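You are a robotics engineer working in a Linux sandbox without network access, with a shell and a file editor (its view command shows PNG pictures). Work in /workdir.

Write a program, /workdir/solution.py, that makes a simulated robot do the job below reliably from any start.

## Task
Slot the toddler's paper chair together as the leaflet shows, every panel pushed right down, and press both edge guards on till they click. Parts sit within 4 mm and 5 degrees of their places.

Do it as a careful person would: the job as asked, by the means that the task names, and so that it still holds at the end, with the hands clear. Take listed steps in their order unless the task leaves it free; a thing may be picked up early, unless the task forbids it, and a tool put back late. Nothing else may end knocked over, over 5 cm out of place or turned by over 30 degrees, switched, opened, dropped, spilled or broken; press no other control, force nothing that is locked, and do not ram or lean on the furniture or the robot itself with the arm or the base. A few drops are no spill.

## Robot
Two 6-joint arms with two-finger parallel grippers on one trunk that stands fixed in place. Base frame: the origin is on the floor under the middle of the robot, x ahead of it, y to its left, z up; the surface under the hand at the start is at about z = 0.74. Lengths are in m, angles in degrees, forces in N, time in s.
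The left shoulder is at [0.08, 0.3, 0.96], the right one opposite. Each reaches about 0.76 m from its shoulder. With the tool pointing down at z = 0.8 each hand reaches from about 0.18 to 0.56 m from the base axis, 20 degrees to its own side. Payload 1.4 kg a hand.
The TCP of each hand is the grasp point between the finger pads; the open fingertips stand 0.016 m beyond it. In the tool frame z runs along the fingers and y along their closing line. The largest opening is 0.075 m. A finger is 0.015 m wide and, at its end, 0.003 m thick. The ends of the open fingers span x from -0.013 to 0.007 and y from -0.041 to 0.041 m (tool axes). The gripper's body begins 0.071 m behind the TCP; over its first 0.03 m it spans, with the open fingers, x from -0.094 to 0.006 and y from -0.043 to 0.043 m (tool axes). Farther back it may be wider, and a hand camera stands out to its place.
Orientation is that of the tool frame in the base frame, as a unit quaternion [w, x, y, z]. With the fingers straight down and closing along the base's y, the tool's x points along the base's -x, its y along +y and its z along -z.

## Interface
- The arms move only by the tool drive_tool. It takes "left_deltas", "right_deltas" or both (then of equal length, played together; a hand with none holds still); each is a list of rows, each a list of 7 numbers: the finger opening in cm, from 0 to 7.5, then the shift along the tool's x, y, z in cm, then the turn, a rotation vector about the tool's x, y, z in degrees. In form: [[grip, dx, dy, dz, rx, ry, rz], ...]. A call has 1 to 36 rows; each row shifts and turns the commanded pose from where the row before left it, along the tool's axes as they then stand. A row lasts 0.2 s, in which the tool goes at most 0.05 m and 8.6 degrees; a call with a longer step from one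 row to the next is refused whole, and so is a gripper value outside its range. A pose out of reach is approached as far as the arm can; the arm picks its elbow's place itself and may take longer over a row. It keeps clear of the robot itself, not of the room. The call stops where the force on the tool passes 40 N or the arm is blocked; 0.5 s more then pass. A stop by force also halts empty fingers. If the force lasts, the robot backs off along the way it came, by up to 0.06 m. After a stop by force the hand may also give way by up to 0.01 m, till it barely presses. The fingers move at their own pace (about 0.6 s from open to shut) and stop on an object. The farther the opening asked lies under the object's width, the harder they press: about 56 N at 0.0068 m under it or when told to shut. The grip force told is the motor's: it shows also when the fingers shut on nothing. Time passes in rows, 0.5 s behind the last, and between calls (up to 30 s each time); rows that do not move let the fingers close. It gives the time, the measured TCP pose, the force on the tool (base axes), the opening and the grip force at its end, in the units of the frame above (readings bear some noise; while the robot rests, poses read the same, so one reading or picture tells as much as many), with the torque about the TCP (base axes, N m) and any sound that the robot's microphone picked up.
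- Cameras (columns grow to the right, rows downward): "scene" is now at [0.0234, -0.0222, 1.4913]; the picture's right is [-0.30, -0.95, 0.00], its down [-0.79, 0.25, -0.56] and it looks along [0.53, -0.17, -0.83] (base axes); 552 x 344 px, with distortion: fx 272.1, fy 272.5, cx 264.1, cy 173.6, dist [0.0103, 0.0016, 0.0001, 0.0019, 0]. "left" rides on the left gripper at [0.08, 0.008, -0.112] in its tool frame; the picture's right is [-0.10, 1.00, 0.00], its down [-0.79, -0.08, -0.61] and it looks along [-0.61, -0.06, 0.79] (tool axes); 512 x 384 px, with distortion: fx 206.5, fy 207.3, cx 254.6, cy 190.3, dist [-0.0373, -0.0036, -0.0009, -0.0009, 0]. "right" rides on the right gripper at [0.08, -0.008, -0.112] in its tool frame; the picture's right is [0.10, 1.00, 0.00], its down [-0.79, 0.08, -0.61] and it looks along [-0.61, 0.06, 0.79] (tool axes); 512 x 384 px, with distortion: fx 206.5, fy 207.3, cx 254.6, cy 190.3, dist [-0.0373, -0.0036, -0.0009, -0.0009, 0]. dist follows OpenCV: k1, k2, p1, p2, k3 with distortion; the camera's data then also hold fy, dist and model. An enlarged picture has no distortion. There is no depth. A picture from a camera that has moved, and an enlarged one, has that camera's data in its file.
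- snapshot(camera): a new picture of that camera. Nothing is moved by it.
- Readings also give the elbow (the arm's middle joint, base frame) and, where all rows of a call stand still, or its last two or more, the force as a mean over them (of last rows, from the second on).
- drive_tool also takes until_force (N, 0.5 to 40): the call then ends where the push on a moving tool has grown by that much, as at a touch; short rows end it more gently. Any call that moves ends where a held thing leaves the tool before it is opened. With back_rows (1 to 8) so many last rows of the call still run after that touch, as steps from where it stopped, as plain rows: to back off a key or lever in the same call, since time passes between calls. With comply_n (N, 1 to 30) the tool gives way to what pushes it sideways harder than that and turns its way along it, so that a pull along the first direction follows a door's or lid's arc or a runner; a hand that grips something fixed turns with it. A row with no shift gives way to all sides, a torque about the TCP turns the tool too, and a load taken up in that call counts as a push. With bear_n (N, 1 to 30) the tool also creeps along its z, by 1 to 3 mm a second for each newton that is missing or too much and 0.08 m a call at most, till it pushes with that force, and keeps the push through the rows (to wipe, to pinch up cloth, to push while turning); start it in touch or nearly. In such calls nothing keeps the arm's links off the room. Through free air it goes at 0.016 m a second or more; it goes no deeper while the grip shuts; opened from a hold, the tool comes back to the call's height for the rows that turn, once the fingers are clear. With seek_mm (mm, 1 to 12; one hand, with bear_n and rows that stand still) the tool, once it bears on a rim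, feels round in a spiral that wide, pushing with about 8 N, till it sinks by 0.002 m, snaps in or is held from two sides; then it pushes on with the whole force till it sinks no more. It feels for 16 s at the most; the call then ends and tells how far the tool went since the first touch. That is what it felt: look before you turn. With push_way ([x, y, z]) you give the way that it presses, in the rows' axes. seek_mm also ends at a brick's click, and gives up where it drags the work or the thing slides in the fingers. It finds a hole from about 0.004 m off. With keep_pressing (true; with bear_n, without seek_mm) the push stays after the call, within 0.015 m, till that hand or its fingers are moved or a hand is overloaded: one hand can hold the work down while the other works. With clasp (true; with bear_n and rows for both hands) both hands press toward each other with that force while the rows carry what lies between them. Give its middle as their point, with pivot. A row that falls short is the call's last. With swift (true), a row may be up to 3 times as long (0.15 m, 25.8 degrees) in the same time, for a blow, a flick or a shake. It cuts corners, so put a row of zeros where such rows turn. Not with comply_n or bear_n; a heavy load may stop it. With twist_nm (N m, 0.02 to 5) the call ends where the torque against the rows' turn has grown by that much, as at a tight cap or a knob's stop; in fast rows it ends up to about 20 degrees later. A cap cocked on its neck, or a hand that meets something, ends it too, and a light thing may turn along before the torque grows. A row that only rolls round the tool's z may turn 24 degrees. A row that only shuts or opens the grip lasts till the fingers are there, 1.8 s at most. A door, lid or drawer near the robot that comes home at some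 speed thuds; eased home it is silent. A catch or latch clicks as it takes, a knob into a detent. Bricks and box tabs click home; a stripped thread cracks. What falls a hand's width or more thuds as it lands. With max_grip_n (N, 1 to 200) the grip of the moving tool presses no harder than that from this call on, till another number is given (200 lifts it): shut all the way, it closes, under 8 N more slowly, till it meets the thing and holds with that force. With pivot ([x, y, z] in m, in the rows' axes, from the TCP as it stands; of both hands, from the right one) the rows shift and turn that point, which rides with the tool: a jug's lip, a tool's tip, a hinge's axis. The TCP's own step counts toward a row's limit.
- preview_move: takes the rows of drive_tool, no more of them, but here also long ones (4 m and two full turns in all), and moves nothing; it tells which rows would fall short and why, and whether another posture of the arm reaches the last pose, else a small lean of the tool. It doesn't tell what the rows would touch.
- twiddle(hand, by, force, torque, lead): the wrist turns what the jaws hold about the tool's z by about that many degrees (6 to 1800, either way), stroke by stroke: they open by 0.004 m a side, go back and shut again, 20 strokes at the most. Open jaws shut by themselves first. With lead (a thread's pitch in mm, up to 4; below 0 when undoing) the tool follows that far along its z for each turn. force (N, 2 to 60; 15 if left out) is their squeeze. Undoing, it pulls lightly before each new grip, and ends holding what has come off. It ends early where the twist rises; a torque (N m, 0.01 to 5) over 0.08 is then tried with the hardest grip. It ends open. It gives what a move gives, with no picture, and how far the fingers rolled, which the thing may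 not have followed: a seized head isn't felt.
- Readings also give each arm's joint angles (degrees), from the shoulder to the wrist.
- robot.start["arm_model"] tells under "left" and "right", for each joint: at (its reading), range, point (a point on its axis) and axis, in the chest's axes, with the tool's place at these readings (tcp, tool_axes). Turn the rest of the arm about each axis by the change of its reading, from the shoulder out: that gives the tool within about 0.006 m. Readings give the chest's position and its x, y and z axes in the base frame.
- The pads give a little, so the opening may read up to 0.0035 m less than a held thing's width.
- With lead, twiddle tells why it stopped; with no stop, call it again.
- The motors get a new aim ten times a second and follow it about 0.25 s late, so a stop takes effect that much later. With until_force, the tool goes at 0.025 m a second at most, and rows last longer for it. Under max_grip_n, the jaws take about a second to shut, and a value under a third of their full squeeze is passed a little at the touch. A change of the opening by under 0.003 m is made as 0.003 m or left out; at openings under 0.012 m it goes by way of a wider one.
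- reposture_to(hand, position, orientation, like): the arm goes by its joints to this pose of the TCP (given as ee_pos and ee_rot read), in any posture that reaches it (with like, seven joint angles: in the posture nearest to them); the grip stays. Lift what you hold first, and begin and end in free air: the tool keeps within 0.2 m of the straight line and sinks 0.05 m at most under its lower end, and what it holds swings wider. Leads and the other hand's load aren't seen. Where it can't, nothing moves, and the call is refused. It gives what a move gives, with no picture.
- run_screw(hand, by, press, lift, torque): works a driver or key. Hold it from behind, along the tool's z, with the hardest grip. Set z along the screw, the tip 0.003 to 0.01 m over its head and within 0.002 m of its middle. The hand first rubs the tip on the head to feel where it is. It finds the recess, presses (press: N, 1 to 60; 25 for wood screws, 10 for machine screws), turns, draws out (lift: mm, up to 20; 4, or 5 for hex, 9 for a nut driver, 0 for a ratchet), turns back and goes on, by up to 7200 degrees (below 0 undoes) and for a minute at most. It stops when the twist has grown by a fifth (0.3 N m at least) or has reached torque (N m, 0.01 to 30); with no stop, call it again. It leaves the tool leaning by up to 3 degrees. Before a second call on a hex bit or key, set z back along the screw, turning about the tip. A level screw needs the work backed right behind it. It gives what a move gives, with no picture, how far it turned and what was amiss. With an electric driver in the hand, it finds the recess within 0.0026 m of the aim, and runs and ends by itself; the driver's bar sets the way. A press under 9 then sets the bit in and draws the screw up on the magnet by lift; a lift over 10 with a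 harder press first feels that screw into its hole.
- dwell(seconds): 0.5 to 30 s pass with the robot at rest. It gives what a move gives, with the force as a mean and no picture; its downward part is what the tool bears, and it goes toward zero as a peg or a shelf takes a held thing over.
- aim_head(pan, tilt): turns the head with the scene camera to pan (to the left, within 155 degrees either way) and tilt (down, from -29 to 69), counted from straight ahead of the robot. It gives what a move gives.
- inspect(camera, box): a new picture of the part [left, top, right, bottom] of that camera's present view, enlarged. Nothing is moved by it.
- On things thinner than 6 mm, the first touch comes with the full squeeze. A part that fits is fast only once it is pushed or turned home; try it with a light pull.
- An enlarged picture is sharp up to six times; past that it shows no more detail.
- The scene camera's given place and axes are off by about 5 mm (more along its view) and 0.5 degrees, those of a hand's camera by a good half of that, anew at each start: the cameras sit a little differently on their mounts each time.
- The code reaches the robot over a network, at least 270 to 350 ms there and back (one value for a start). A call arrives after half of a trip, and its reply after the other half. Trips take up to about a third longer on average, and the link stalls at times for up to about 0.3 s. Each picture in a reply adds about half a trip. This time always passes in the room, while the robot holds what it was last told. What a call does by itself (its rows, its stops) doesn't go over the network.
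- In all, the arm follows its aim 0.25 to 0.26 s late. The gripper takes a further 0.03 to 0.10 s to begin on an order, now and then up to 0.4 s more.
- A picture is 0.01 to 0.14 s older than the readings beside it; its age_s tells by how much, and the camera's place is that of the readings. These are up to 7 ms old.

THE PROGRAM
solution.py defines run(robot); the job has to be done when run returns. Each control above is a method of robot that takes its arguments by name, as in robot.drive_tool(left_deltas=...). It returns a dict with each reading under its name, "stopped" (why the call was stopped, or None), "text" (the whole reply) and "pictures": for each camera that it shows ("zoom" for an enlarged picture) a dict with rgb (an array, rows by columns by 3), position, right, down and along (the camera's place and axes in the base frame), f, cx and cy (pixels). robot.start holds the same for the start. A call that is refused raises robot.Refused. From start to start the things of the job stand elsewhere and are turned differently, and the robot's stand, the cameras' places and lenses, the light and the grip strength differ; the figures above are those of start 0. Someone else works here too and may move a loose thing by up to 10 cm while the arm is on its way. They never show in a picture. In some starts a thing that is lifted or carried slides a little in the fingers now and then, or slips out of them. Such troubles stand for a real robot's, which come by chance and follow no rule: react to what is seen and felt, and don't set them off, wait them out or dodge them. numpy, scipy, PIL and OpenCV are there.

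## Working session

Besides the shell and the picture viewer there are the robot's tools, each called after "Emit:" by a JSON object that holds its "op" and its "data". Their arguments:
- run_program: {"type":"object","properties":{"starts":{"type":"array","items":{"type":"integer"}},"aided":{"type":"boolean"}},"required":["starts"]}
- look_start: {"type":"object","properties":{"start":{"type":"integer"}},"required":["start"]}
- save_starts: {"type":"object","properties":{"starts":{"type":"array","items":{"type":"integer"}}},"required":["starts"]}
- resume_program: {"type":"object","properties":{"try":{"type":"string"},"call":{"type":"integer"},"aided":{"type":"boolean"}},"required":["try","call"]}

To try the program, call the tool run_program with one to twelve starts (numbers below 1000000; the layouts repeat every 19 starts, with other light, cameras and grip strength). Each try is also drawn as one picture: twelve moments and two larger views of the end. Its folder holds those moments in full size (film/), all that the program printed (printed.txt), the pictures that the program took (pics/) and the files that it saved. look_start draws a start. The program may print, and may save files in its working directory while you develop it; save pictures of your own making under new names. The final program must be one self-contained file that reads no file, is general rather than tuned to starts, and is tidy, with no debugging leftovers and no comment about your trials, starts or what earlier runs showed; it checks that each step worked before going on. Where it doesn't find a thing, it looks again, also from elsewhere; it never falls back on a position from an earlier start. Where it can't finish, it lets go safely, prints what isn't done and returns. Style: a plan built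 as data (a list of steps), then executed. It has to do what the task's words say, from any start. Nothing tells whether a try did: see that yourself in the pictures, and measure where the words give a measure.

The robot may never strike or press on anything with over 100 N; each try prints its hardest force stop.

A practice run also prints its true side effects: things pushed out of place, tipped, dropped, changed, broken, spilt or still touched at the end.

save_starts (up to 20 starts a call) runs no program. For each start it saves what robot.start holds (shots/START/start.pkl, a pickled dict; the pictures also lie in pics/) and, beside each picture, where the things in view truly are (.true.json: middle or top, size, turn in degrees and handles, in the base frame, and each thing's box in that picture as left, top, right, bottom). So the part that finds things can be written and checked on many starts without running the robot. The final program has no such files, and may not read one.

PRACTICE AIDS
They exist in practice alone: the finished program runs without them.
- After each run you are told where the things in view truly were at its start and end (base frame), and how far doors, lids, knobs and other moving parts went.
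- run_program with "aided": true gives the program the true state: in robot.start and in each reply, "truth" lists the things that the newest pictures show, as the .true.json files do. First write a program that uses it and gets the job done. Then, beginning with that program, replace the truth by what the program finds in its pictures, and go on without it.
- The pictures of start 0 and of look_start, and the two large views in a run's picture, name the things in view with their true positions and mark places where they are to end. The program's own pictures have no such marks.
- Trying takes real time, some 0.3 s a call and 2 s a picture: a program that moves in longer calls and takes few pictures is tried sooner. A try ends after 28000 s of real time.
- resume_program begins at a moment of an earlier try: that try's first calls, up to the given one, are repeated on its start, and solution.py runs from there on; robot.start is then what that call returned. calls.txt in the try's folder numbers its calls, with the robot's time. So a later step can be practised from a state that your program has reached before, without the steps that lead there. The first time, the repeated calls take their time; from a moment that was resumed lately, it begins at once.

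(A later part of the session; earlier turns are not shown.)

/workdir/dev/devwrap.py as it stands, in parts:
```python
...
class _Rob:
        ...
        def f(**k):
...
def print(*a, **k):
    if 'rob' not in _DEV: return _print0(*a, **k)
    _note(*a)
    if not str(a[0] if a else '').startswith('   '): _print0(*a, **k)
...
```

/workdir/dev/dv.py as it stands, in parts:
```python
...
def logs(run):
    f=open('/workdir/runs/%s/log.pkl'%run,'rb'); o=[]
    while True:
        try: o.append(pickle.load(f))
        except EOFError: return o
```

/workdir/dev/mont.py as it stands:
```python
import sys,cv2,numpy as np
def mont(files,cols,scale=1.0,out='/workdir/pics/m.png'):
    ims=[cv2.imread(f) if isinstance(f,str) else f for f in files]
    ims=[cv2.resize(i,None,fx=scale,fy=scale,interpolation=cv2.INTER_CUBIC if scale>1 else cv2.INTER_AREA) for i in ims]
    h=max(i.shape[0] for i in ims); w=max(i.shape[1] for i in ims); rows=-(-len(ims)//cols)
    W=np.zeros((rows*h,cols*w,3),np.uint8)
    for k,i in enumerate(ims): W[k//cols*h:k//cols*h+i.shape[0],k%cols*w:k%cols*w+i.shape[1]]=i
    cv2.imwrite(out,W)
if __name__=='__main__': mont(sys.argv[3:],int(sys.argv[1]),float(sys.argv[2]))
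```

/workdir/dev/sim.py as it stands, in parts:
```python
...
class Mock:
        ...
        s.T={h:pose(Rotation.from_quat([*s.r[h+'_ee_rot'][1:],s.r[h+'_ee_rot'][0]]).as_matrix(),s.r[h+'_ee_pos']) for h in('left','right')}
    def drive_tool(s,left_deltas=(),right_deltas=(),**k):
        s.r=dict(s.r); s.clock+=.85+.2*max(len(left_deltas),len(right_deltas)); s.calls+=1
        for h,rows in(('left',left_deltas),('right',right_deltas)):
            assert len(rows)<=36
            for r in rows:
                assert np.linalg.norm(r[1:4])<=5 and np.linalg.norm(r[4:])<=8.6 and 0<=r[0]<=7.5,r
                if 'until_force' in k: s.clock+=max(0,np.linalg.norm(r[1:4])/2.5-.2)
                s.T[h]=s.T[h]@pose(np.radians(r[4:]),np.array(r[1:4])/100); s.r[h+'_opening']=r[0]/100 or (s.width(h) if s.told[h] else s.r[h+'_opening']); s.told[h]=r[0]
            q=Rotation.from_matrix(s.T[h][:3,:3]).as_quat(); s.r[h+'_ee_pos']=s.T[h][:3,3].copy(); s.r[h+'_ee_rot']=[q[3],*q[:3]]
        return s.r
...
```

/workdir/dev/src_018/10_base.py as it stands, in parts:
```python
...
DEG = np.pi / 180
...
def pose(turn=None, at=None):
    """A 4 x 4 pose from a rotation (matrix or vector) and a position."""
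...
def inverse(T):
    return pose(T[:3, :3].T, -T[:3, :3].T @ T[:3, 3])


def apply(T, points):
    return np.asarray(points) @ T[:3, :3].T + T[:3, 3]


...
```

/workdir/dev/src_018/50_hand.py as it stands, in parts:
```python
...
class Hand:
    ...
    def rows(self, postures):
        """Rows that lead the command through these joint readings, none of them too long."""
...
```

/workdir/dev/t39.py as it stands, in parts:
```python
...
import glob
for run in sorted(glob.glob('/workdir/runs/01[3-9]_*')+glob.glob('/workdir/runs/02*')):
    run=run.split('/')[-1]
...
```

```bash
cd /workdir/runs; awk '/#### 14/{f=1} f' 018_start97/notes.txt | grep -v "channel \[\|fallen\|fits" | cut -c1-175 | head -90
```

```text
   #### 14 guard
   guard 0.9 [0.294 0.362 0.758] 170 [0. 0. 1.]
   move left 0.013 [ 0.17 -0.   -0.98] [-0.115  0.09   0.168] 60 [0. 0. 1.]
obs 760 l hand -0.9 1.6 -1.0 -0.5 -0.3 -0.3 | hold  | all 0.84/310 0.74/210 part 1.00/68 0.88/42 | fr -1.1 -0.9
obs 765 l hand 0.0 0.0 -0.1 -0.1 0.0 0.0 | hold  | all 0.83/280 0.71/198 part 0.97/68 0.78/36 | fr 0.0 -0.2 
obs 772 l hand 1.9 1.3 -0.6 -0.9 1.0 -0.5 | hold 0.0 0.4 0.0 0.1 -0.1 0.0 | all 0.83/386 0.80/125 part 0.67/61 0.00/0 | fr 4.1 0.0 0
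obs 777 l hand -0.1 0.6 -0.5 0.2 -0.3 0.3 | hold -0.6 -0.2 -0.2 -0.1 0.0 -0.1 | all 0.80/364 0.77/121 part 0.87/60 0.00/0 | fr 0.2 -0.2 
   guard 0.91 [0.291 0.052 0.908] 66 [0. 0. 1.]
   move left 0.013 [-0.77  0.   -0.64] [0.131 0.12  0.34 ] -180 [ 0. -0.  1.]
obs 788 l hand 2.2 0.0 -3.7 -0.3 1.5 0.3 | hold  | all 0.86/511 0.79/526 part 0.83/120 0.86/36 | fr -0.3 0.6 
obs 793 l hand -0.2 -0.8 0.9 0.2 0.1 0.2 | hold  | all 0.84/442 0.79/511 part 0.85/86 0.88/33 | fr 0.0 0.0 -
   watch right [ -37. -290.   98.] [ 20.  10.  81.  16.  47. -65.] 3.4 20
obs 803 l hand -0.8 -2.2 -1.5 0.7 0.2 -0.1 | hold 0.9 2.0 0.9 -0.2 -0.6 -0.0 | all 0.68/192 0.66/95 part 0.86/56 0.00/0 | fr 0.7 0.8 -
obs 806 r hand -2.3 2.6 0.5 -0.3 0.7 -0.0 | hold  | all 0.78/464 0.65/98 part 0.40/60 0.00/0 | fr 0.2 -0.1 
   measured 0.95 ['1.00/29', '0.90/29', '0.00/0']
obs 814 l hand -1.6 0.2 1.8 0.4 0.3 -0.1 | hold 1.9 -1.0 -0.5 -0.2 -1.4 -0.0 | all 0.66/198 0.66/88 part 0.84/58 0.00/0 | fr 0.2 -0.0 
obs 817 r hand -0.2 -0.2 -0.2 0.0 0.1 -0.0 | hold  | all 0.77/483 0.75/96 part 0.35/49 0.00/0 | fr -0.0 0.3 
   measured 0.89 ['1.00/26', '0.79/28', '0.00/0']
obs 825 l hand -1.4 -0.0 2.7 0.2 0.4 -0.1 | hold 2.1 0.7 -1.5 0.4 -2.7 -0.1 | all 0.71/196 0.67/94 part 0.61/59 0.00/0 | fr 0.1 -0.4 
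obs 828 r hand -0.0 -0.0 -0.1 0.0 0.0 0.0 | hold  | all 0.77/489 0.67/98 part 0.19/47 0.00/0 | fr -0.1 0.2 
   measured 0.86 ['0.96/25', '0.76/25', '0.00/0']
obs 836 l hand 0.4 0.0 -1.5 -0.0 0.2 0.1 | hold 0.5 0.0 0.5 0.3 -1.1 -0.0 | all 0.65/196 0.66/86 part 0.68/59 0.00/0 | fr 0.2 0.2 -
obs 839 r hand 0.1 0.0 0.0 0.0 0.0 -0.0 | hold  | all 0.76/501 0.67/89 part 0.22/49 0.00/0 | fr 0.0 -0.1 
   measured 0.94 ['1.00/24', '0.88/26', '0.00/0']
   lowered 18 [ 0.3 -1.4 13.6 -0.4 -0.2 -0.1]
   lowered 15 [-0.8 -0.8 16.2 -0.1  0.3 -0.1]
   lowered 1 [-2.8  1.2 12.4  0.7  1.3  0.3]
   lowered 1 [-3.   1.1 11.9  0.8  1.6  0.2]
obs 852 l hand 0.6 -1.7 -0.8 0.2 0.2 0.2 | hold 0.8 0.2 0.4 0.3 -1.1 -0.1 | all 0.60/201 0.69/95 part 0.58/59 0.00/0 | fr 0.1 0.0 -
obs 855 r hand 0.1 -0.2 -0.4 0.0 0.0 0.0 | hold  | all 0.81/508 0.69/98 part 0.67/52 0.00/0 | fr 0.1 -0.3 
   measured 0.81 ['0.92/26', '0.70/27', '0.00/0']
   lowered 18 [-0.4 -0.2 18.5 -0.  -0.4  0.3]
   lowered 1 [-0.2  1.3  3.   0.3  0.5  0.2]
obs 864 r hand -0.7 -0.5 -0.6 0.0 -0.1 -0.1 | hold  | all 0.81/514 0.65/84 part 0.71/45 0.00/0 | fr 0.0 -0.0 
   measured 0.89 ['1.00/22', '0.80/25', '0.00/0']
   press on [0.3 0.7 4.  0.3 1.9 0.5] [-0.5, 0.4, -0.2] 
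   press 15 [-0.3 -0.8  2.7  0.3  2.5  0.7] [-0.4, -0.2, 0.6] 
   press 24 [1.8 0.6 7.3 0.5 2.4 0.5] [0.9, -0.5, 1.3] 
   press 32 [1.9 0.1 2.7 0.  1.7 0.4] [-0.8, 1.0, -0.4] 
call 868 drive_tool ['stops so far: 2', 'stopped in row 12 (left hand): the arm was blocked; the commanded pose is now the measured one']
   press 40 [-6.7  8.   6.6  1.6  3.6  0.3] [0.9, 0.7, 1.2] 
call 869 drive_tool ['stops so far: 3, the hardest at 42 N', 'stopped in row 11 (left hand): the force on the tool passed its limit at 42 N (the readings are from after the st
   press 48 [-7.1 10.9  8.5  2.6  5.4 -0.1] [0.5, -0.6, 2.7] 
guard: the guard does not click
   move left 0.013 [-0.77  0.   -0.64] [0.131 0.12  0.34 ] -180 [ 0. -0.  1.]
   watch right [ -37. -290.   98.] [ 18.  15.  75.  17.  47. -64.] 3.4 20
obs 912 l hand -1.5 1.3 0.0 -0.1 -0.1 -0.1 | hold 0.2 -0.2 -0.8 0.1 -0.6 -0.1 | all 0.54/201 0.80/136 part 0.71/70 0.00/0 | fr -0.0 0.5 
obs 915 r hand 0.9 -1.3 -0.5 0.1 0.2 0.0 | hold  | all 0.79/465 0.73/139 part 0.29/49 0.00/0 | fr 0.5 0.1 -
   measured 0.94 ['1.00/24', '0.88/26', '0.00/0']
obs 923 l hand -0.5 -0.4 1.5 -0.0 0.2 0.0 | hold 1.7 0.2 -1.0 0.7 -1.9 -0.1 | all 0.64/201 0.72/116 part 0.76/66 0.00/0 | fr 0.1 -0.0 
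obs 926 r hand 0.0 -0.2 0.0 -0.0 0.0 0.0 | hold  | all 0.79/495 0.70/111 part 0.19/47 0.00/0 | fr -0.1 0.0 
   measured 0.87 ['0.86/22', '0.88/25', '0.00/0']
obs 934 l hand 0.1 -0.3 -0.7 0.1 0.2 0.1 | hold 0.5 -0.3 -0.3 -0.0 -1.3 -0.1 | all 0.60/198 0.72/132 part 0.64/66 0.00/0 | fr 0.1 0.0 -
obs 937 r hand 0.0 0.0 0.2 -0.0 0.0 0.0 | hold  | all 0.84/484 0.73/132 part 0.72/47 0.00/0 | fr 0.1 -0.1 
   measured 0.84 ['0.95/21', '0.75/24', '0.00/0']
obs 945 l hand -0.1 -0.2 0.1 -0.1 0.0 0.0 | hold 0.7 0.2 -0.2 0.6 -1.0 -0.0 | all 0.64/194 0.76/124 part 0.78/58 0.00/0 | fr 0.0 0.1 -
obs 948 r hand 0.1 -0.1 -0.1 0.0 0.0 0.0 | hold  | all 0.84/484 0.70/124 part 0.65/43 0.00/0 | fr -0.1 -0.0
   measured 0.91 ['1.00/21', '0.83/24', '0.00/0']
guard: the left hand does not come to rest in its place
   move left 0.013 [-0.77  0.   -0.64] [0.131 0.12  0.34 ] -180 [ 0. -0.  1.]
   watch right [ -37. -290.   98.] [ 18.  15.  75.  17.  46. -64.] 3.4 20
obs 995 l hand -0.7 0.8 -0.0 -0.1 -0.0 -0.3 | hold 0.5 -0.1 -0.3 0.2 -0.7 0.0 | all 0.58/199 0.71/126 part 0.64/59 0.00/0 | fr 0.3 0.0 -
obs 998 r hand 0.0 -0.3 -0.1 -0.0 -0.0 -0.0 | hold  | all 0.83/462 0.70/127 part 0.81/47 0.00/0 | fr -0.0 0.2 
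   measured 0.85 ['1.00/25', '0.70/27', '0.00/0']
obs 1006 l hand 0.3 0.1 0.4 -0.1 0.1 0.0 | hold 1.2 1.0 -1.5 -0.6 1.0 -0.5 | all 0.64/204 0.72/127 part 0.83/71 0.00/0 | fr 0.3 0.4 0
obs 1009 r hand 0.3 -0.2 -0.1 0.0 0.0 0.0 | hold  | all 0.81/503 0.72/124 part 0.58/57 0.00/0 | fr 0.1 -0.1 
   measured 0.89 ['0.96/27', '0.83/30', '0.00/0']
obs 1017 l hand 0.2 -0.1 -0.4 0.0 0.1 0.0 | hold 0.5 -1.3 -2.1 -0.2 -0.7 -0.1 | all 0.63/203 0.73/130 part 0.89/63 0.00/0 | fr -0.0 0.2 
obs 1020 r hand 0.1 0.1 0.0 -0.0 0.0 0.0 | hold  | all 0.85/497 0.71/129 part 0.80/51 0.00/0 | fr -0.0 -0.1
   measured 0.92 ['0.96/24', '0.89/27', '0.00/0']
   lowered 1 [-1.1  1.1  2.6  0.1  0.5 -0.1]
obs 1029 r hand -0.1 -0.1 0.0 0.0 -0.0 -0.1 | hold  | all 0.83/513 0.69/115 part 0.57/49 0.00/0 | fr 0.2 -0.1 
   measured 0.88 ['0.96/23', '0.81/26', '0.00/0']
   press on [-0.2  0.8  3.4  0.1  0.6  0.1] [0.0, 0.2, 0.7] 
   press 15 [-0.8 -0.6  3.2 -0.1  0.9  0.5] [0.0, 0.1, 0.1] 
call 1031 drive_tool ['heard: snap', 'stops so far: 3, the hardest at 42 N']
   press 24 [ 0.5 -0.1  2.6  0.1  0.6  0.2] [2.3, -1.1, 0.6] snap
== checkpoint 14 call 1033 clock 1530.8 20:07:30
   #### 15 whole chair
done
TRUE in place 10 worst 1.6 ; off: ['k slat [ 49 242  28] -11 90']
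```

```bash
cd /workdir/dev; cat > t41.py <<'E'
"""guard presses: truth in chair axes round each push"""
from dv import *
import glob,re
for run in sorted(glob.glob('/workdir/runs/01[6-9]_*')+glob.glob('/workdir/runs/02*')):
    run=run.split('/')[-1]
    if len(sys.argv)>1 and not any(a in run for a in sys.argv[1:]): continue
    L=list(logs(run)); F=None; prev=None
    for i,(n,name,k,r,cmd) in enumerate(L):
        T=r.get('truth') or []; f=[t for t in T if 'frame' in t['name']]
        if f: F=f[0]
        if name!='drive_tool' or not F: continue
        Fi=inverse(pose(Z*(F['yaw']+90)*DEG,[*F['centre'][:2],.74]))
        side='left' if 'left_deltas' in k else 'right'; rows=np.array(k[side+'_deltas'])
        g=[(np.round(apply(Fi,t['centre'])*1e3,1),t['tilt'],round((t['yaw']-F['yaw']+90)%180-90)) for t in T if 'guard' in t['name'] and t['centre'][2]>1.05 and np.linalg.norm(np.subtract(t['centre'],r[side+'_ee_pos']))<.03]
        net=np.linalg.norm(rows[:,1:4].sum(0)); gross=np.linalg.norm(rows[:,1:4],axis=1).sum()
        if g and len(rows)>10 and rows[0,0]==0 and net<.25*gross: print(run,n,side[0],len(rows),'lead %.0f'%(gross*5),'before',prev,'after',g[0],'fr',F['centre'][:2],r.get('heard') or '',(r['stopped'] or '')[12:45],'tool z',(Fi[:3,:3]@Rotation.from_quat(np.roll(r[side+'_ee_rot'],-1)).as_matrix()[:,2]).round(1))
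        prev=g[0] if g else None
E
python3 t41.py | sed 's/array//g; s/  */ /g' | cut -c1-220
```

```text
016_start57 579 r 15 lead 106 before (([ 133. , -118.3, 343. ]), 1, 0) after (([ 132.9, -119.3, 341. ]), 1, 0) fr [0.393, -0.086] snap tool z [ 0.8 -0. -0.7]
016_start57 667 l 15 lead 95 before (([131.1, 120.7, 342. ]), 2, -1) after (([131.1, 120.7, 342. ]), 2, -1) fr [0.394, -0.086] tool z [-0. -0.9 -0.4]
016_start57 668 l 17 lead 152 before (([131.1, 120.7, 342. ]), 2, -1) after (([131.1, 119.7, 341. ]), 1, 0) fr [0.394, -0.085] snap tool z [ 0. -0.9 -0.4]
017_start81 662 r 15 lead 135 before (([ 130.8, -121. , 342. ]), 2, 0) after (([ 130.8, -121. , 341. ]), 1, 0) fr [0.445, 0.054] snap tool z [ 0.9 -0. -0.5]
017_start81 763 l 15 lead 113 before (([131.4, 119.3, 343. ]), 2, 0) after (([131.5, 120.3, 342. ]), 2, 0) fr [0.444, 0.053] tool z [ 0.8 0. -0.6]
017_start81 764 l 17 lead 174 before (([131.5, 120.3, 342. ]), 2, 0) after (([130.5, 120.3, 342. ]), 1, 0) fr [0.443, 0.054] snap tool z [ 0.8 0. -0.6]
017_start89 622 r 15 lead 142 before (([ 131.9, -119.3, 342. ]), 2, 1) after (([ 131.9, -119.3, 342. ]), 2, 1) fr [0.44, 0.058] tool z [ 0.9 0.1 -0.4]
017_start89 623 r 17 lead 220 before (([ 131.9, -119.3, 342. ]), 2, 1) after (([ 129.9, -120.3, 341. ]), 0, 1) fr [0.439, 0.057] snap tool z [ 0.9 0.1 -0.4]
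017_start89 684 l 15 lead 122 before (([132.1, 118.7, 342. ]), 2, -1) after (([132.1, 119.7, 342. ]), 2, -1) fr [0.439, 0.057] tool z [ 0.8 -0. -0.6]
017_start89 685 l 17 lead 188 before (([132.1, 119.7, 342. ]), 2, -1) after (([132.1, 119.7, 341. ]), 0, -1) fr [0.439, 0.057] snap tool z [ 0.8 -0. -0.6]
018_start101 851 r 15 lead 127 before (([ 132. , -118.1, 344. ]), 0, 0) after (([ 132. , -118.1, 342. ]), 0, 0) fr [0.423, 0.026] tool z [ 0.9 -0. -0.5]
018_start101 852 r 17 lead 199 before (([ 132. , -118.1, 342. ]), 0, 0) after (([ 131.9, -119.1, 341. ]), 0, 0) fr [0.423, 0.026] snap tool z [ 0.9 -0. -0.5]
018_start101 936 l 15 lead 108 before (([131.5, 120.3, 344. ]), 3, 0) after (([132.5, 120.2, 342. ]), 4, 0) fr [0.424, 0.026] tool z [ 0.8 -0. -0.6]
018_start101 937 l 17 lead 172 before (([132.5, 120.2, 342. ]), 4, 0) after (([130.4, 119.3, 341. ]), 3, 0) fr [0.424, 0.027] snap tool z [ 0.8 -0. -0.6]
018_start97 747 r 15 lead 118 before (([ 130.4, -121.3, 342. ]), 1, 0) after (([ 131.4, -121.5, 344. ]), 2, 0) fr [0.411, -0.024] tool z [ 0.8 -0. -0.6]
018_start97 748 r 17 lead 179 before (([ 131.4, -121.5, 344. ]), 2, 0) after (([ 130.5, -120.3, 343. ]), 1, 0) fr [0.411, -0.025] tool z [ 0.8 -0. -0.6]
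018_start97 749 r 21 lead 229 before (([ 130.5, -120.3, 343. ]), 1, 0) after (([ 130.5, -120.3, 341. ]), 1, 0) fr [0.416, -0.024] snap ow 12 (right hand): the arm was b tool z [ 0.8 -0. -0.6]
018_start97 865 l 15 lead 99 before (([132.8, 118.7, 343. ]), 3, 0) after (([132.9, 119.7, 342. ]), 4, 0) fr [0.415, -0.024] tool z [ 0.8 0. -0.6]
018_start97 866 l 17 lead 158 before (([132.9, 119.7, 342. ]), 4, 0) after (([127.7, 121.3, 347. ]), 4, 1) fr [0.416, -0.024] tool z [ 0.8 0. -0.6]
018_start97 867 l 21 lead 201 before (([127.7, 121.3, 347. ]), 4, 1) after (([126.7, 121.5, 342. ]), 3, 1) fr [0.416, -0.024] tool z [ 0.8 0. -0.6]
018_start97 868 l 25 lead 246 before (([126.7, 121.5, 342. ]), 3, 1) after (([123.4, 118.8, 347. ]), 5, 1) fr [0.43, -0.027] ow 12 (left hand): the arm was bl tool z [ 0.8 0. -0.6]
018_start97 869 l 27 lead 302 before (([123.4, 118.8, 347. ]), 5, 1) after (([116.1, 119.5, 349. ]), 7, 2) fr [0.436, -0.028] ow 11 (left hand): the force on t tool z [ 0.8 0. -0.5]
018_start97 1030 l 15 lead 111 before (([132.3, 119.8, 342. ]), 3, 0) after (([132.3, 119.8, 342. ]), 3, 0) fr [0.436, -0.028] tool z [ 0.8 -0. -0.6]
018_start97 1031 l 17 lead 171 before (([132.3, 119.8, 342. ]), 3, 0) after (([131.2, 118.9, 341. ]), 2, 0) fr [0.436, -0.027] snap tool z [ 0.8 -0. -0.6]
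```

```bash
cd /workdir/runs; awk '/#### 13/{f=1} f' 018_start99/notes.txt | grep -v "channel \[" | cut -c1-175 | head -14; cd ../dev; cat dv.py | head -60; cat t28.py
```

```text
   #### 13 guard
   fits [0.73 0.81 0.93 0.42]
   guard 0.93 [0.274 0.259 0.756] -138 [ 0. -1.  0.]
   fits [0.87 0.72 0.66 0.54]
   guard 0.87 [0.277 0.31  0.758] -169 [0. 0. 1.]
guard: no way is found to bring a guard to its post
   fallen rear bar 2 0.5 [0.473 0.005 0.758] -34 [ 0.   -1.   -0.01]
   fallen rear bar 1 1.0 [0.464 0.002 0.78 ] 14 [ 0.   -0.86  0.5 ]
   fallen rear bar 41 0.9 [0.438 0.107 0.754] 2 [-0.03  1.    0.02]
   fits [0.73 0.81 0.93 0.42]
   guard 0.93 [0.274 0.26  0.756] -138 [ 0. -1.  0.]
   fits [0.87 0.72 0.61 0.54]
   guard 0.87 [0.276 0.311 0.758] -169 [0. 0. 1.]
guard: no way is found to bring a guard to its post
import glob,pickle,sys,time,json,os
import numpy as np,cv2
np.set_printoptions(precision=3,suppress=True,linewidth=170)
for f in sorted(glob.glob('/workdir/dev/src/[1-9]*.py')): exec(compile(open(f).read(),f,'exec'))
from mont import mont
def load(n): return pickle.load(open('/workdir/runs/'+n+'.pkl','rb'))
def camT(p): return pose(Rotation.from_matrix(np.array([p['right'],p['down'],p['along']]).T).as_matrix(),p['position'])
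def draw(view,bodies,others=(),s=2,gain=1.3,reach=3):
    im=cv2.resize(np.clip(view.rgb[...,::-1]*gain,0,255).astype('u1'),None,fx=s,fy=s,interpolation=cv2.INTER_CUBIC)
    for b in bodies:
        i=seen_edges(view,b,[*bodies,*others])
        if not len(i): continue
        _,_,off,w=edge_offsets(view,b,i,reach)
        A=view.project(apply(b.T,(b.shape.middle-.6*b.shape.half)[i])); B=view.project(apply(b.T,(b.shape.middle+.6*b.shape.half)[i]))
        for a,c,o,k in zip(A,B,off,w):
            cv2.line(im,tuple((((a+.5)*s-.5)*16).astype(int).tolist()),tuple((((c+.5)*s-.5)*16).astype(int).tolist()),(0,255,0) if abs(o)<1.1 and k>.25 else (0,0,255),1,cv2.LINE_AA,4)
    return im
def tpose(t,dyaw=0,z=None):
    c=list(t['centre']); c[2]=c[2] if z is None else z
    return pose([0,0,(t['yaw']+dyaw)*DEG],c)

exec(compile(open('/workdir/dev/devwrap.py').read(),'devwrap','exec'))
Cell.observe=_observe0
loads=_loads; tw=_tw
def obs(run,n):
    """cell, hand, views, (args, kwargs) as they were before that fit"""
    return _loads(open('/workdir/runs/%s/obs%03d.pkl'%(run,n),'rb').read())
def refit(run,n):
    cell,hand,views,(a,k)=obs(run,n); it=iter(views); cell.hand_view=cell.head_view=lambda *a,**k:next(it)
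    T0=hand.where()
    try: cell.observe(hand,*a,**k)
    except Trouble as t: print(t)
    print(run,n,tw(twist(T0,hand.where())),[np.round(agreement([v],[b for b in cell.things if b.on is not hand],cell.things),2) for v in views])
    return cell,hand,views
def logs(run):
    f=open('/workdir/runs/%s/log.pkl'%run,'rb'); o=[]
    while True:
        try: o.append(pickle.load(f))
        except EOFError: return o
"""guard planning alone, for all sign choices"""
from sim import *
import io,contextlib
for n in map(int,sys.argv[1:]):
    c=new(n)
    with contextlib.redirect_stdout(io.StringIO()): g=best_frame_pose(c,[s for s in PLAN if s.place is not None])
    if g is not None: c.frame.T=g
    prefill(c,3); open('/tmp/cell%d.pkl'%n,'wb').write(b'')
    gs=[b for b in c.things if b.shape is GUARD]; out=[]
    for i,guard in enumerate(gs):
        T=guard.T
        for flip in ((0,1) if abs(T[2,2])<.5 else (0,)):
            guard.T=T@pose(X*np.pi*flip)
            r=''
            for st in PLAN[-3:-1]:
                try:
                    h,grip,w,rest=plan_guard_move(c,guard,st.place); r+='%s%d%s'%(h.side[0],w*1e3,'P' if rest[2,3]>.3 else 's')+' '
                except Trouble: r+='FAIL '
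            out.append('%s %s %d %s: %s'%('lie' if abs(T[2,2])<.5 else 'up',(T[:2,3]*1e3).round().astype(int),heading(T)/DEG,(apply(inverse(c.stand.T),T[:3,3])[:2]*1e3).round().astype(int),r))
        guard.T=T
    print(n,' | '.join(out),flush=True)
```

```bash
cd /workdir/dev; ls; wc -l src/*.py
```

```text
a.py
build.py
c91.pkl
calib.py
devwrap.py
dv.py
e2.py
e3.py
e4.py
e5.py
ed.py
geo.py
lib0.py
mock.py
mont.py
o1.txt
o2.txt
reach.py
rect.py
sim.py
src
src_014
src_016
src_017
src_018
t1.py
t10.py
t11.py
t12.py
t13.py
t14.py
t15.py
t16.py
t17.py
t18.py
t19.py
t2.py
t20.py
t21.py
t22.py
t23.py
t24.py
t25.py
t26.py
t27.py
t28.py
t29.py
t3.py
t30.py
t31.py
t32.py
t33.py
t34.py
t35.py
t36.py
t37.py
t38.py
t39.py
t4.py
t40.py
t41.py
t5.py
t6.py
t7.py
t8.py
t9.py
x1.py
x2.py
x3.py
x4.py
x5.py
x6.py
    73 src/10_base.py
   129 src/20_shapes.py
   340 src/30_vision.py
   151 src/40_arm.py
   292 src/50_hand.py
   293 src/60_cell.py
   287 src/65_grips.py
   211 src/70_panels.py
   115 src/75_slats.py
   256 src/80_guards.py
    89 src/85_frame.py
    95 src/90_run.py
  2331 total
```

```bash
cd /workdir/dev; cat src/10_base.py src/20_shapes.py
```

```text
"""Slots the toddler's paper chair together and presses its two edge guards on.

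Every part is found by fitting its outline to pictures of the head and hand cameras.
The same fit tells where a hand and what it holds truly are, and steers them.
"""
import collections
import contextlib
import functools
import itertools

import cv2
import numpy as np
from scipy.spatial.transform import Rotation

cv2.setNumThreads(1)

MM = 0.001
DEG = np.pi / 180
X, Y, Z = np.eye(3)


# ---------------------------------------------------------------- poses

def pose(turn=None, at=None):
    """A 4 x 4 pose from a rotation (matrix or vector) and a position."""
    T = np.eye(4)
    if turn is not None:
        turn = np.asarray(turn, float)
        T[:3, :3] = turn if turn.ndim == 2 else cv2.Rodrigues(turn)[0]
    if at is not None:
        T[:3, 3] = at
    return T


def shift(at):
    return pose(None, at)


def inverse(T):
    return pose(T[:3, :3].T, -T[:3, :3].T @ T[:3, 3])


def apply(T, points):
    return np.asarray(points) @ T[:3, :3].T + T[:3, 3]


def turn_of(T):
    return Rotation.from_matrix(T[:3, :3]).as_rotvec()


def twist(A, B):
    """Shift and turn that lead from pose A to pose B, in the axes of A."""
    D = inverse(A) @ B
    return np.r_[D[:3, 3], turn_of(D)]


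def moved(T, step):
    return T @ pose(step[3:], step[:3])


def heading(T):
    return np.arctan2(T[1, 0], T[0, 0])


def unit(v):
    return v / np.maximum(np.linalg.norm(v, axis=-1, keepdims=True), 1e-12)


def spread(shift_mm, turn_deg):
    """Standard deviations of a pose, each given once or per axis."""
    return np.r_[np.broadcast_to(shift_mm, 3) * MM, np.broadcast_to(turn_deg, 3) * DEG]


# ---------------------------------------------------------------- shapes (given in mm)

class Shape:
    """Solid boxes, and short pieces of the edges that a camera may see."""

    def __init__(self, boxes, edges=(), piece=9.0, skin=4.0):
        self.skin = skin * MM  # how deep within the boxes an edge may lie
        self.boxes = np.array(boxes, float).reshape(-1, 3, 2).transpose(0, 2, 1) * MM
        self.hull = np.array([self.boxes[:, 0].min(0), self.boxes[:, 1].max(0)])
        self.corners = np.array(list(itertools.product(*self.hull.T)))
        random, sizes = np.random.default_rng(0), self.boxes[:, 1] - self.boxes[:, 0]
        which = random.choice(len(sizes), 48, p=sizes.prod(1) / sizes.prod(1).sum())
        self.inside = self.boxes[which, 0] + sizes[which] * random.uniform(0.1, 0.9, (48, 3))
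        lines = [np.linspace(a, b, int((b - a) / 0.018) + 2) for a, b in self.hull.T + [2 * MM, -2 * MM]]
        self.balls = np.array([(*p, 2 * MM) for p in itertools.product(*lines)
                               if any(v in (line[0], line[-1]) for v, line in zip(p, lines))])
        pieces = []
        for a, b, face1, face2 in edges:
            count = max(1, round(np.linalg.norm(b - a) / piece))
            pieces += [(a + (b - a) * (k + 0.5) / count, 0.42 * (b - a) / count, face1, face2) for k in range(count)]
        pieces = np.array(pieces, float).reshape(-1, 4, 3)
        self.middle, self.half, self.faces = pieces[:, 0] * MM, pieces[:, 1] * MM, pieces[:, 2:]
        self.at_end = (abs(self.middle[:, 0]) > self.hull[1, 0] - 4 * MM) & (abs(unit(self.half)[:, 0]) < 0.8)


def slotted(x0, x1, z, slots=()):
    """The corners of a level rim; each slot is (middle, width, height of its end)."""
    rim = [(x0, z)]
    for x, width, end in slots:
        rim += [(x - width / 2, z), (x - width / 2, end), (x + width / 2, end), (x + width / 2, z)]
    return rim + [(x1, z)]


def board(top, bottom, middle=0.0, axes=(X, Y, Z), thick=6.0, chamfer=3.0, rims=None):
    """Boxes and edges of a board cut along two rims; rims limits its edges to a range of heights."""
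    along, across, up = axes
    boxes, edges, outline = [], [], []
    cuts = sorted({x for x, _ in top + bottom})
    for a, b in zip(cuts, cuts[1:]):
        low, high = ([z for x, z in rim if x <= a][-1] for rim in (bottom, top))
        ends = [along * a + across * (middle - thick / 2) + up * low, along * b + across * (middle + thick / 2) + up * high]
        boxes.append(np.sort(ends, axis=0).T)
    corners = np.array(top + bottom[::-1], float)
    for before, corner, after in zip(np.roll(corners, 1, 0), corners, np.roll(corners, -1, 0)):
        into, out = unit(corner - before), unit(after - corner)
        convex = into[0] * out[1] < into[1] * out[0]
        outline += [corner - chamfer * into, corner + chamfer * out] if convex and chamfer else [corner]
    points = np.array(outline) @ [along, up] + across * middle
    ways = unit(np.roll(outline, -1, 0) - outline)
    normals = np.c_[-ways[:, 1], ways[:, 0]] @ [along, up]
    side = across * thick / 2
    for k, (a, b) in enumerate(zip(points, np.roll(points, -1, 0))):
        if rims and max(a @ up, b @ up) > rims:
            continue
        edges.append((a - side, a + side, normals[k - 1], normals[k]))
        if np.linalg.norm(b - a) > 4.5:
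            edges += [(a + s * side, b + s * side, normals[k], s * across) for s in (-1, 1)]
    return boxes, edges


def block(x, y, z):
    return board(slotted(*x, z[1]), slotted(*x, z[0]), sum(y) / 2, thick=y[1] - y[0], chamfer=0)


def joined(*pieces, **options):
    return Shape([b for boxes, _ in pieces for b in boxes], [e for _, edges in pieces for e in edges], **options)


SEAT, SEAT_TOP = 154.0, 160.0
SIDE_Y = 120.0
BAR_X = (-108.5, 41.5)
RIB_Y = (-60.0, 0.0, 60.0)
CHANNEL_X = (-108.5, -58.5, -8.5, 41.5)
SLAT_X = (83.5, 105.5, 127.5)
SLAT_FOOT = (186.0, 240.0, 294.0)
POST_TOP = 344.0
PLATE = 9.0


def frame_shape():
    notch = SEAT - 25
    top = slotted(-148.5, 69.5, SEAT, [(-129.5, 8, notch), (BAR_X[0], 8, SEAT - 45), (-83.5, 16, notch),
                                       (-33.5, 16, notch), (16.5, 16, notch), (BAR_X[1], 8, SEAT - 45),
                                       (62.5, 8, notch)])
    for x0, x1, z, x, foot in zip((69.5, 92.5, 114.5), (92.5, 114.5, 148.5), (214, 268, POST_TOP), SLAT_X, SLAT_FOOT):
        top += slotted(x0, x1, z, [(x, 8, foot)])
    sides = [board(top, slotted(-148.5, 148.5, 0), y) for y in (-SIDE_Y, SIDE_Y)]
    back = board(slotted(-117, 117, BACK_TOP), slotted(-117, 117, 0), BACK_X, (Y, X, Z), chamfer=0)
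    return joined(*sides, back)


def channel_shape():
    foot = slotted(-146, 146, -26.5, [(x, 8, -4.5) for x in range(-120, 121, 60)])
    legs = [board(slotted(-146, 146, 26.5), foot, y, rims=20) for y in (-21, 21)]
    top = block((-146, 146), (-24, 24), (20.5, 26.5))
    upper = [e for e in top[1] if min(e[0][2], e[1][2]) > 26]
    ends = [(np.array([x, y, -23.5]), np.array([x, y, 26.5]), np.sign(x) * X, np.sign(abs(y) - 21) * np.sign(y) * Y)
            for x in (-146, 146) for y in (-24, -18, 18, 24)]
    return joined(*legs, (top[0], upper + ends))


def guard_shape():
    profile = board(slotted(-6.3, 6.3, 8.3), slotted(-6.3, 6.3, -8.3, [(0, 7.2, 4.3)]), 0, (Y, X, Z), 35.6, 0)
    return joined(profile, piece=4.0, skin=0.1)


BACK_X, BACK_TOP = 143.5, 260.0
FRAME = frame_shape()
BAR = joined(board(slotted(-146, 146, 45, [(x, 8, 10) for x in RIB_Y]),
                   slotted(-146, 146, -45, [(x, 8, 0) for x in (-SIDE_Y, SIDE_Y)])))
RIB = joined(board(slotted(-108, 108, 35, [(-96, 8, 10), (-50, 16, 10), (0, 16, 10), (50, 16, 10), (96, 8, 10)]),
                   slotted(-108, 108, -35, [(x, 8, 0) for x in (-75, 75)])))
SLAT = joined(board(slotted(-146, 146, 26), slotted(-146, 146, -26, [(x, 8, -10) for x in (-SIDE_Y, SIDE_Y)])))
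CHANNEL = channel_shape()
GUARD = guard_shape()
STAND = joined(block((-155, 155), (-140, 140), (0, PLATE)),
               *(block((x - 8, x + 8), (-135, 135), (PLATE, 25)) for x in (-12, 84)))


class Body:
    """A thing at a pose; on is the body that it is slotted into, or the hand that holds it."""

    def __init__(self, name, shape, T, colour="brown", on=None):
        self.name, self.shape, self.T, self.colour, self.on = name, shape, T, colour, on

    def corners(self):
        return apply(self.T, self.shape.corners)
```

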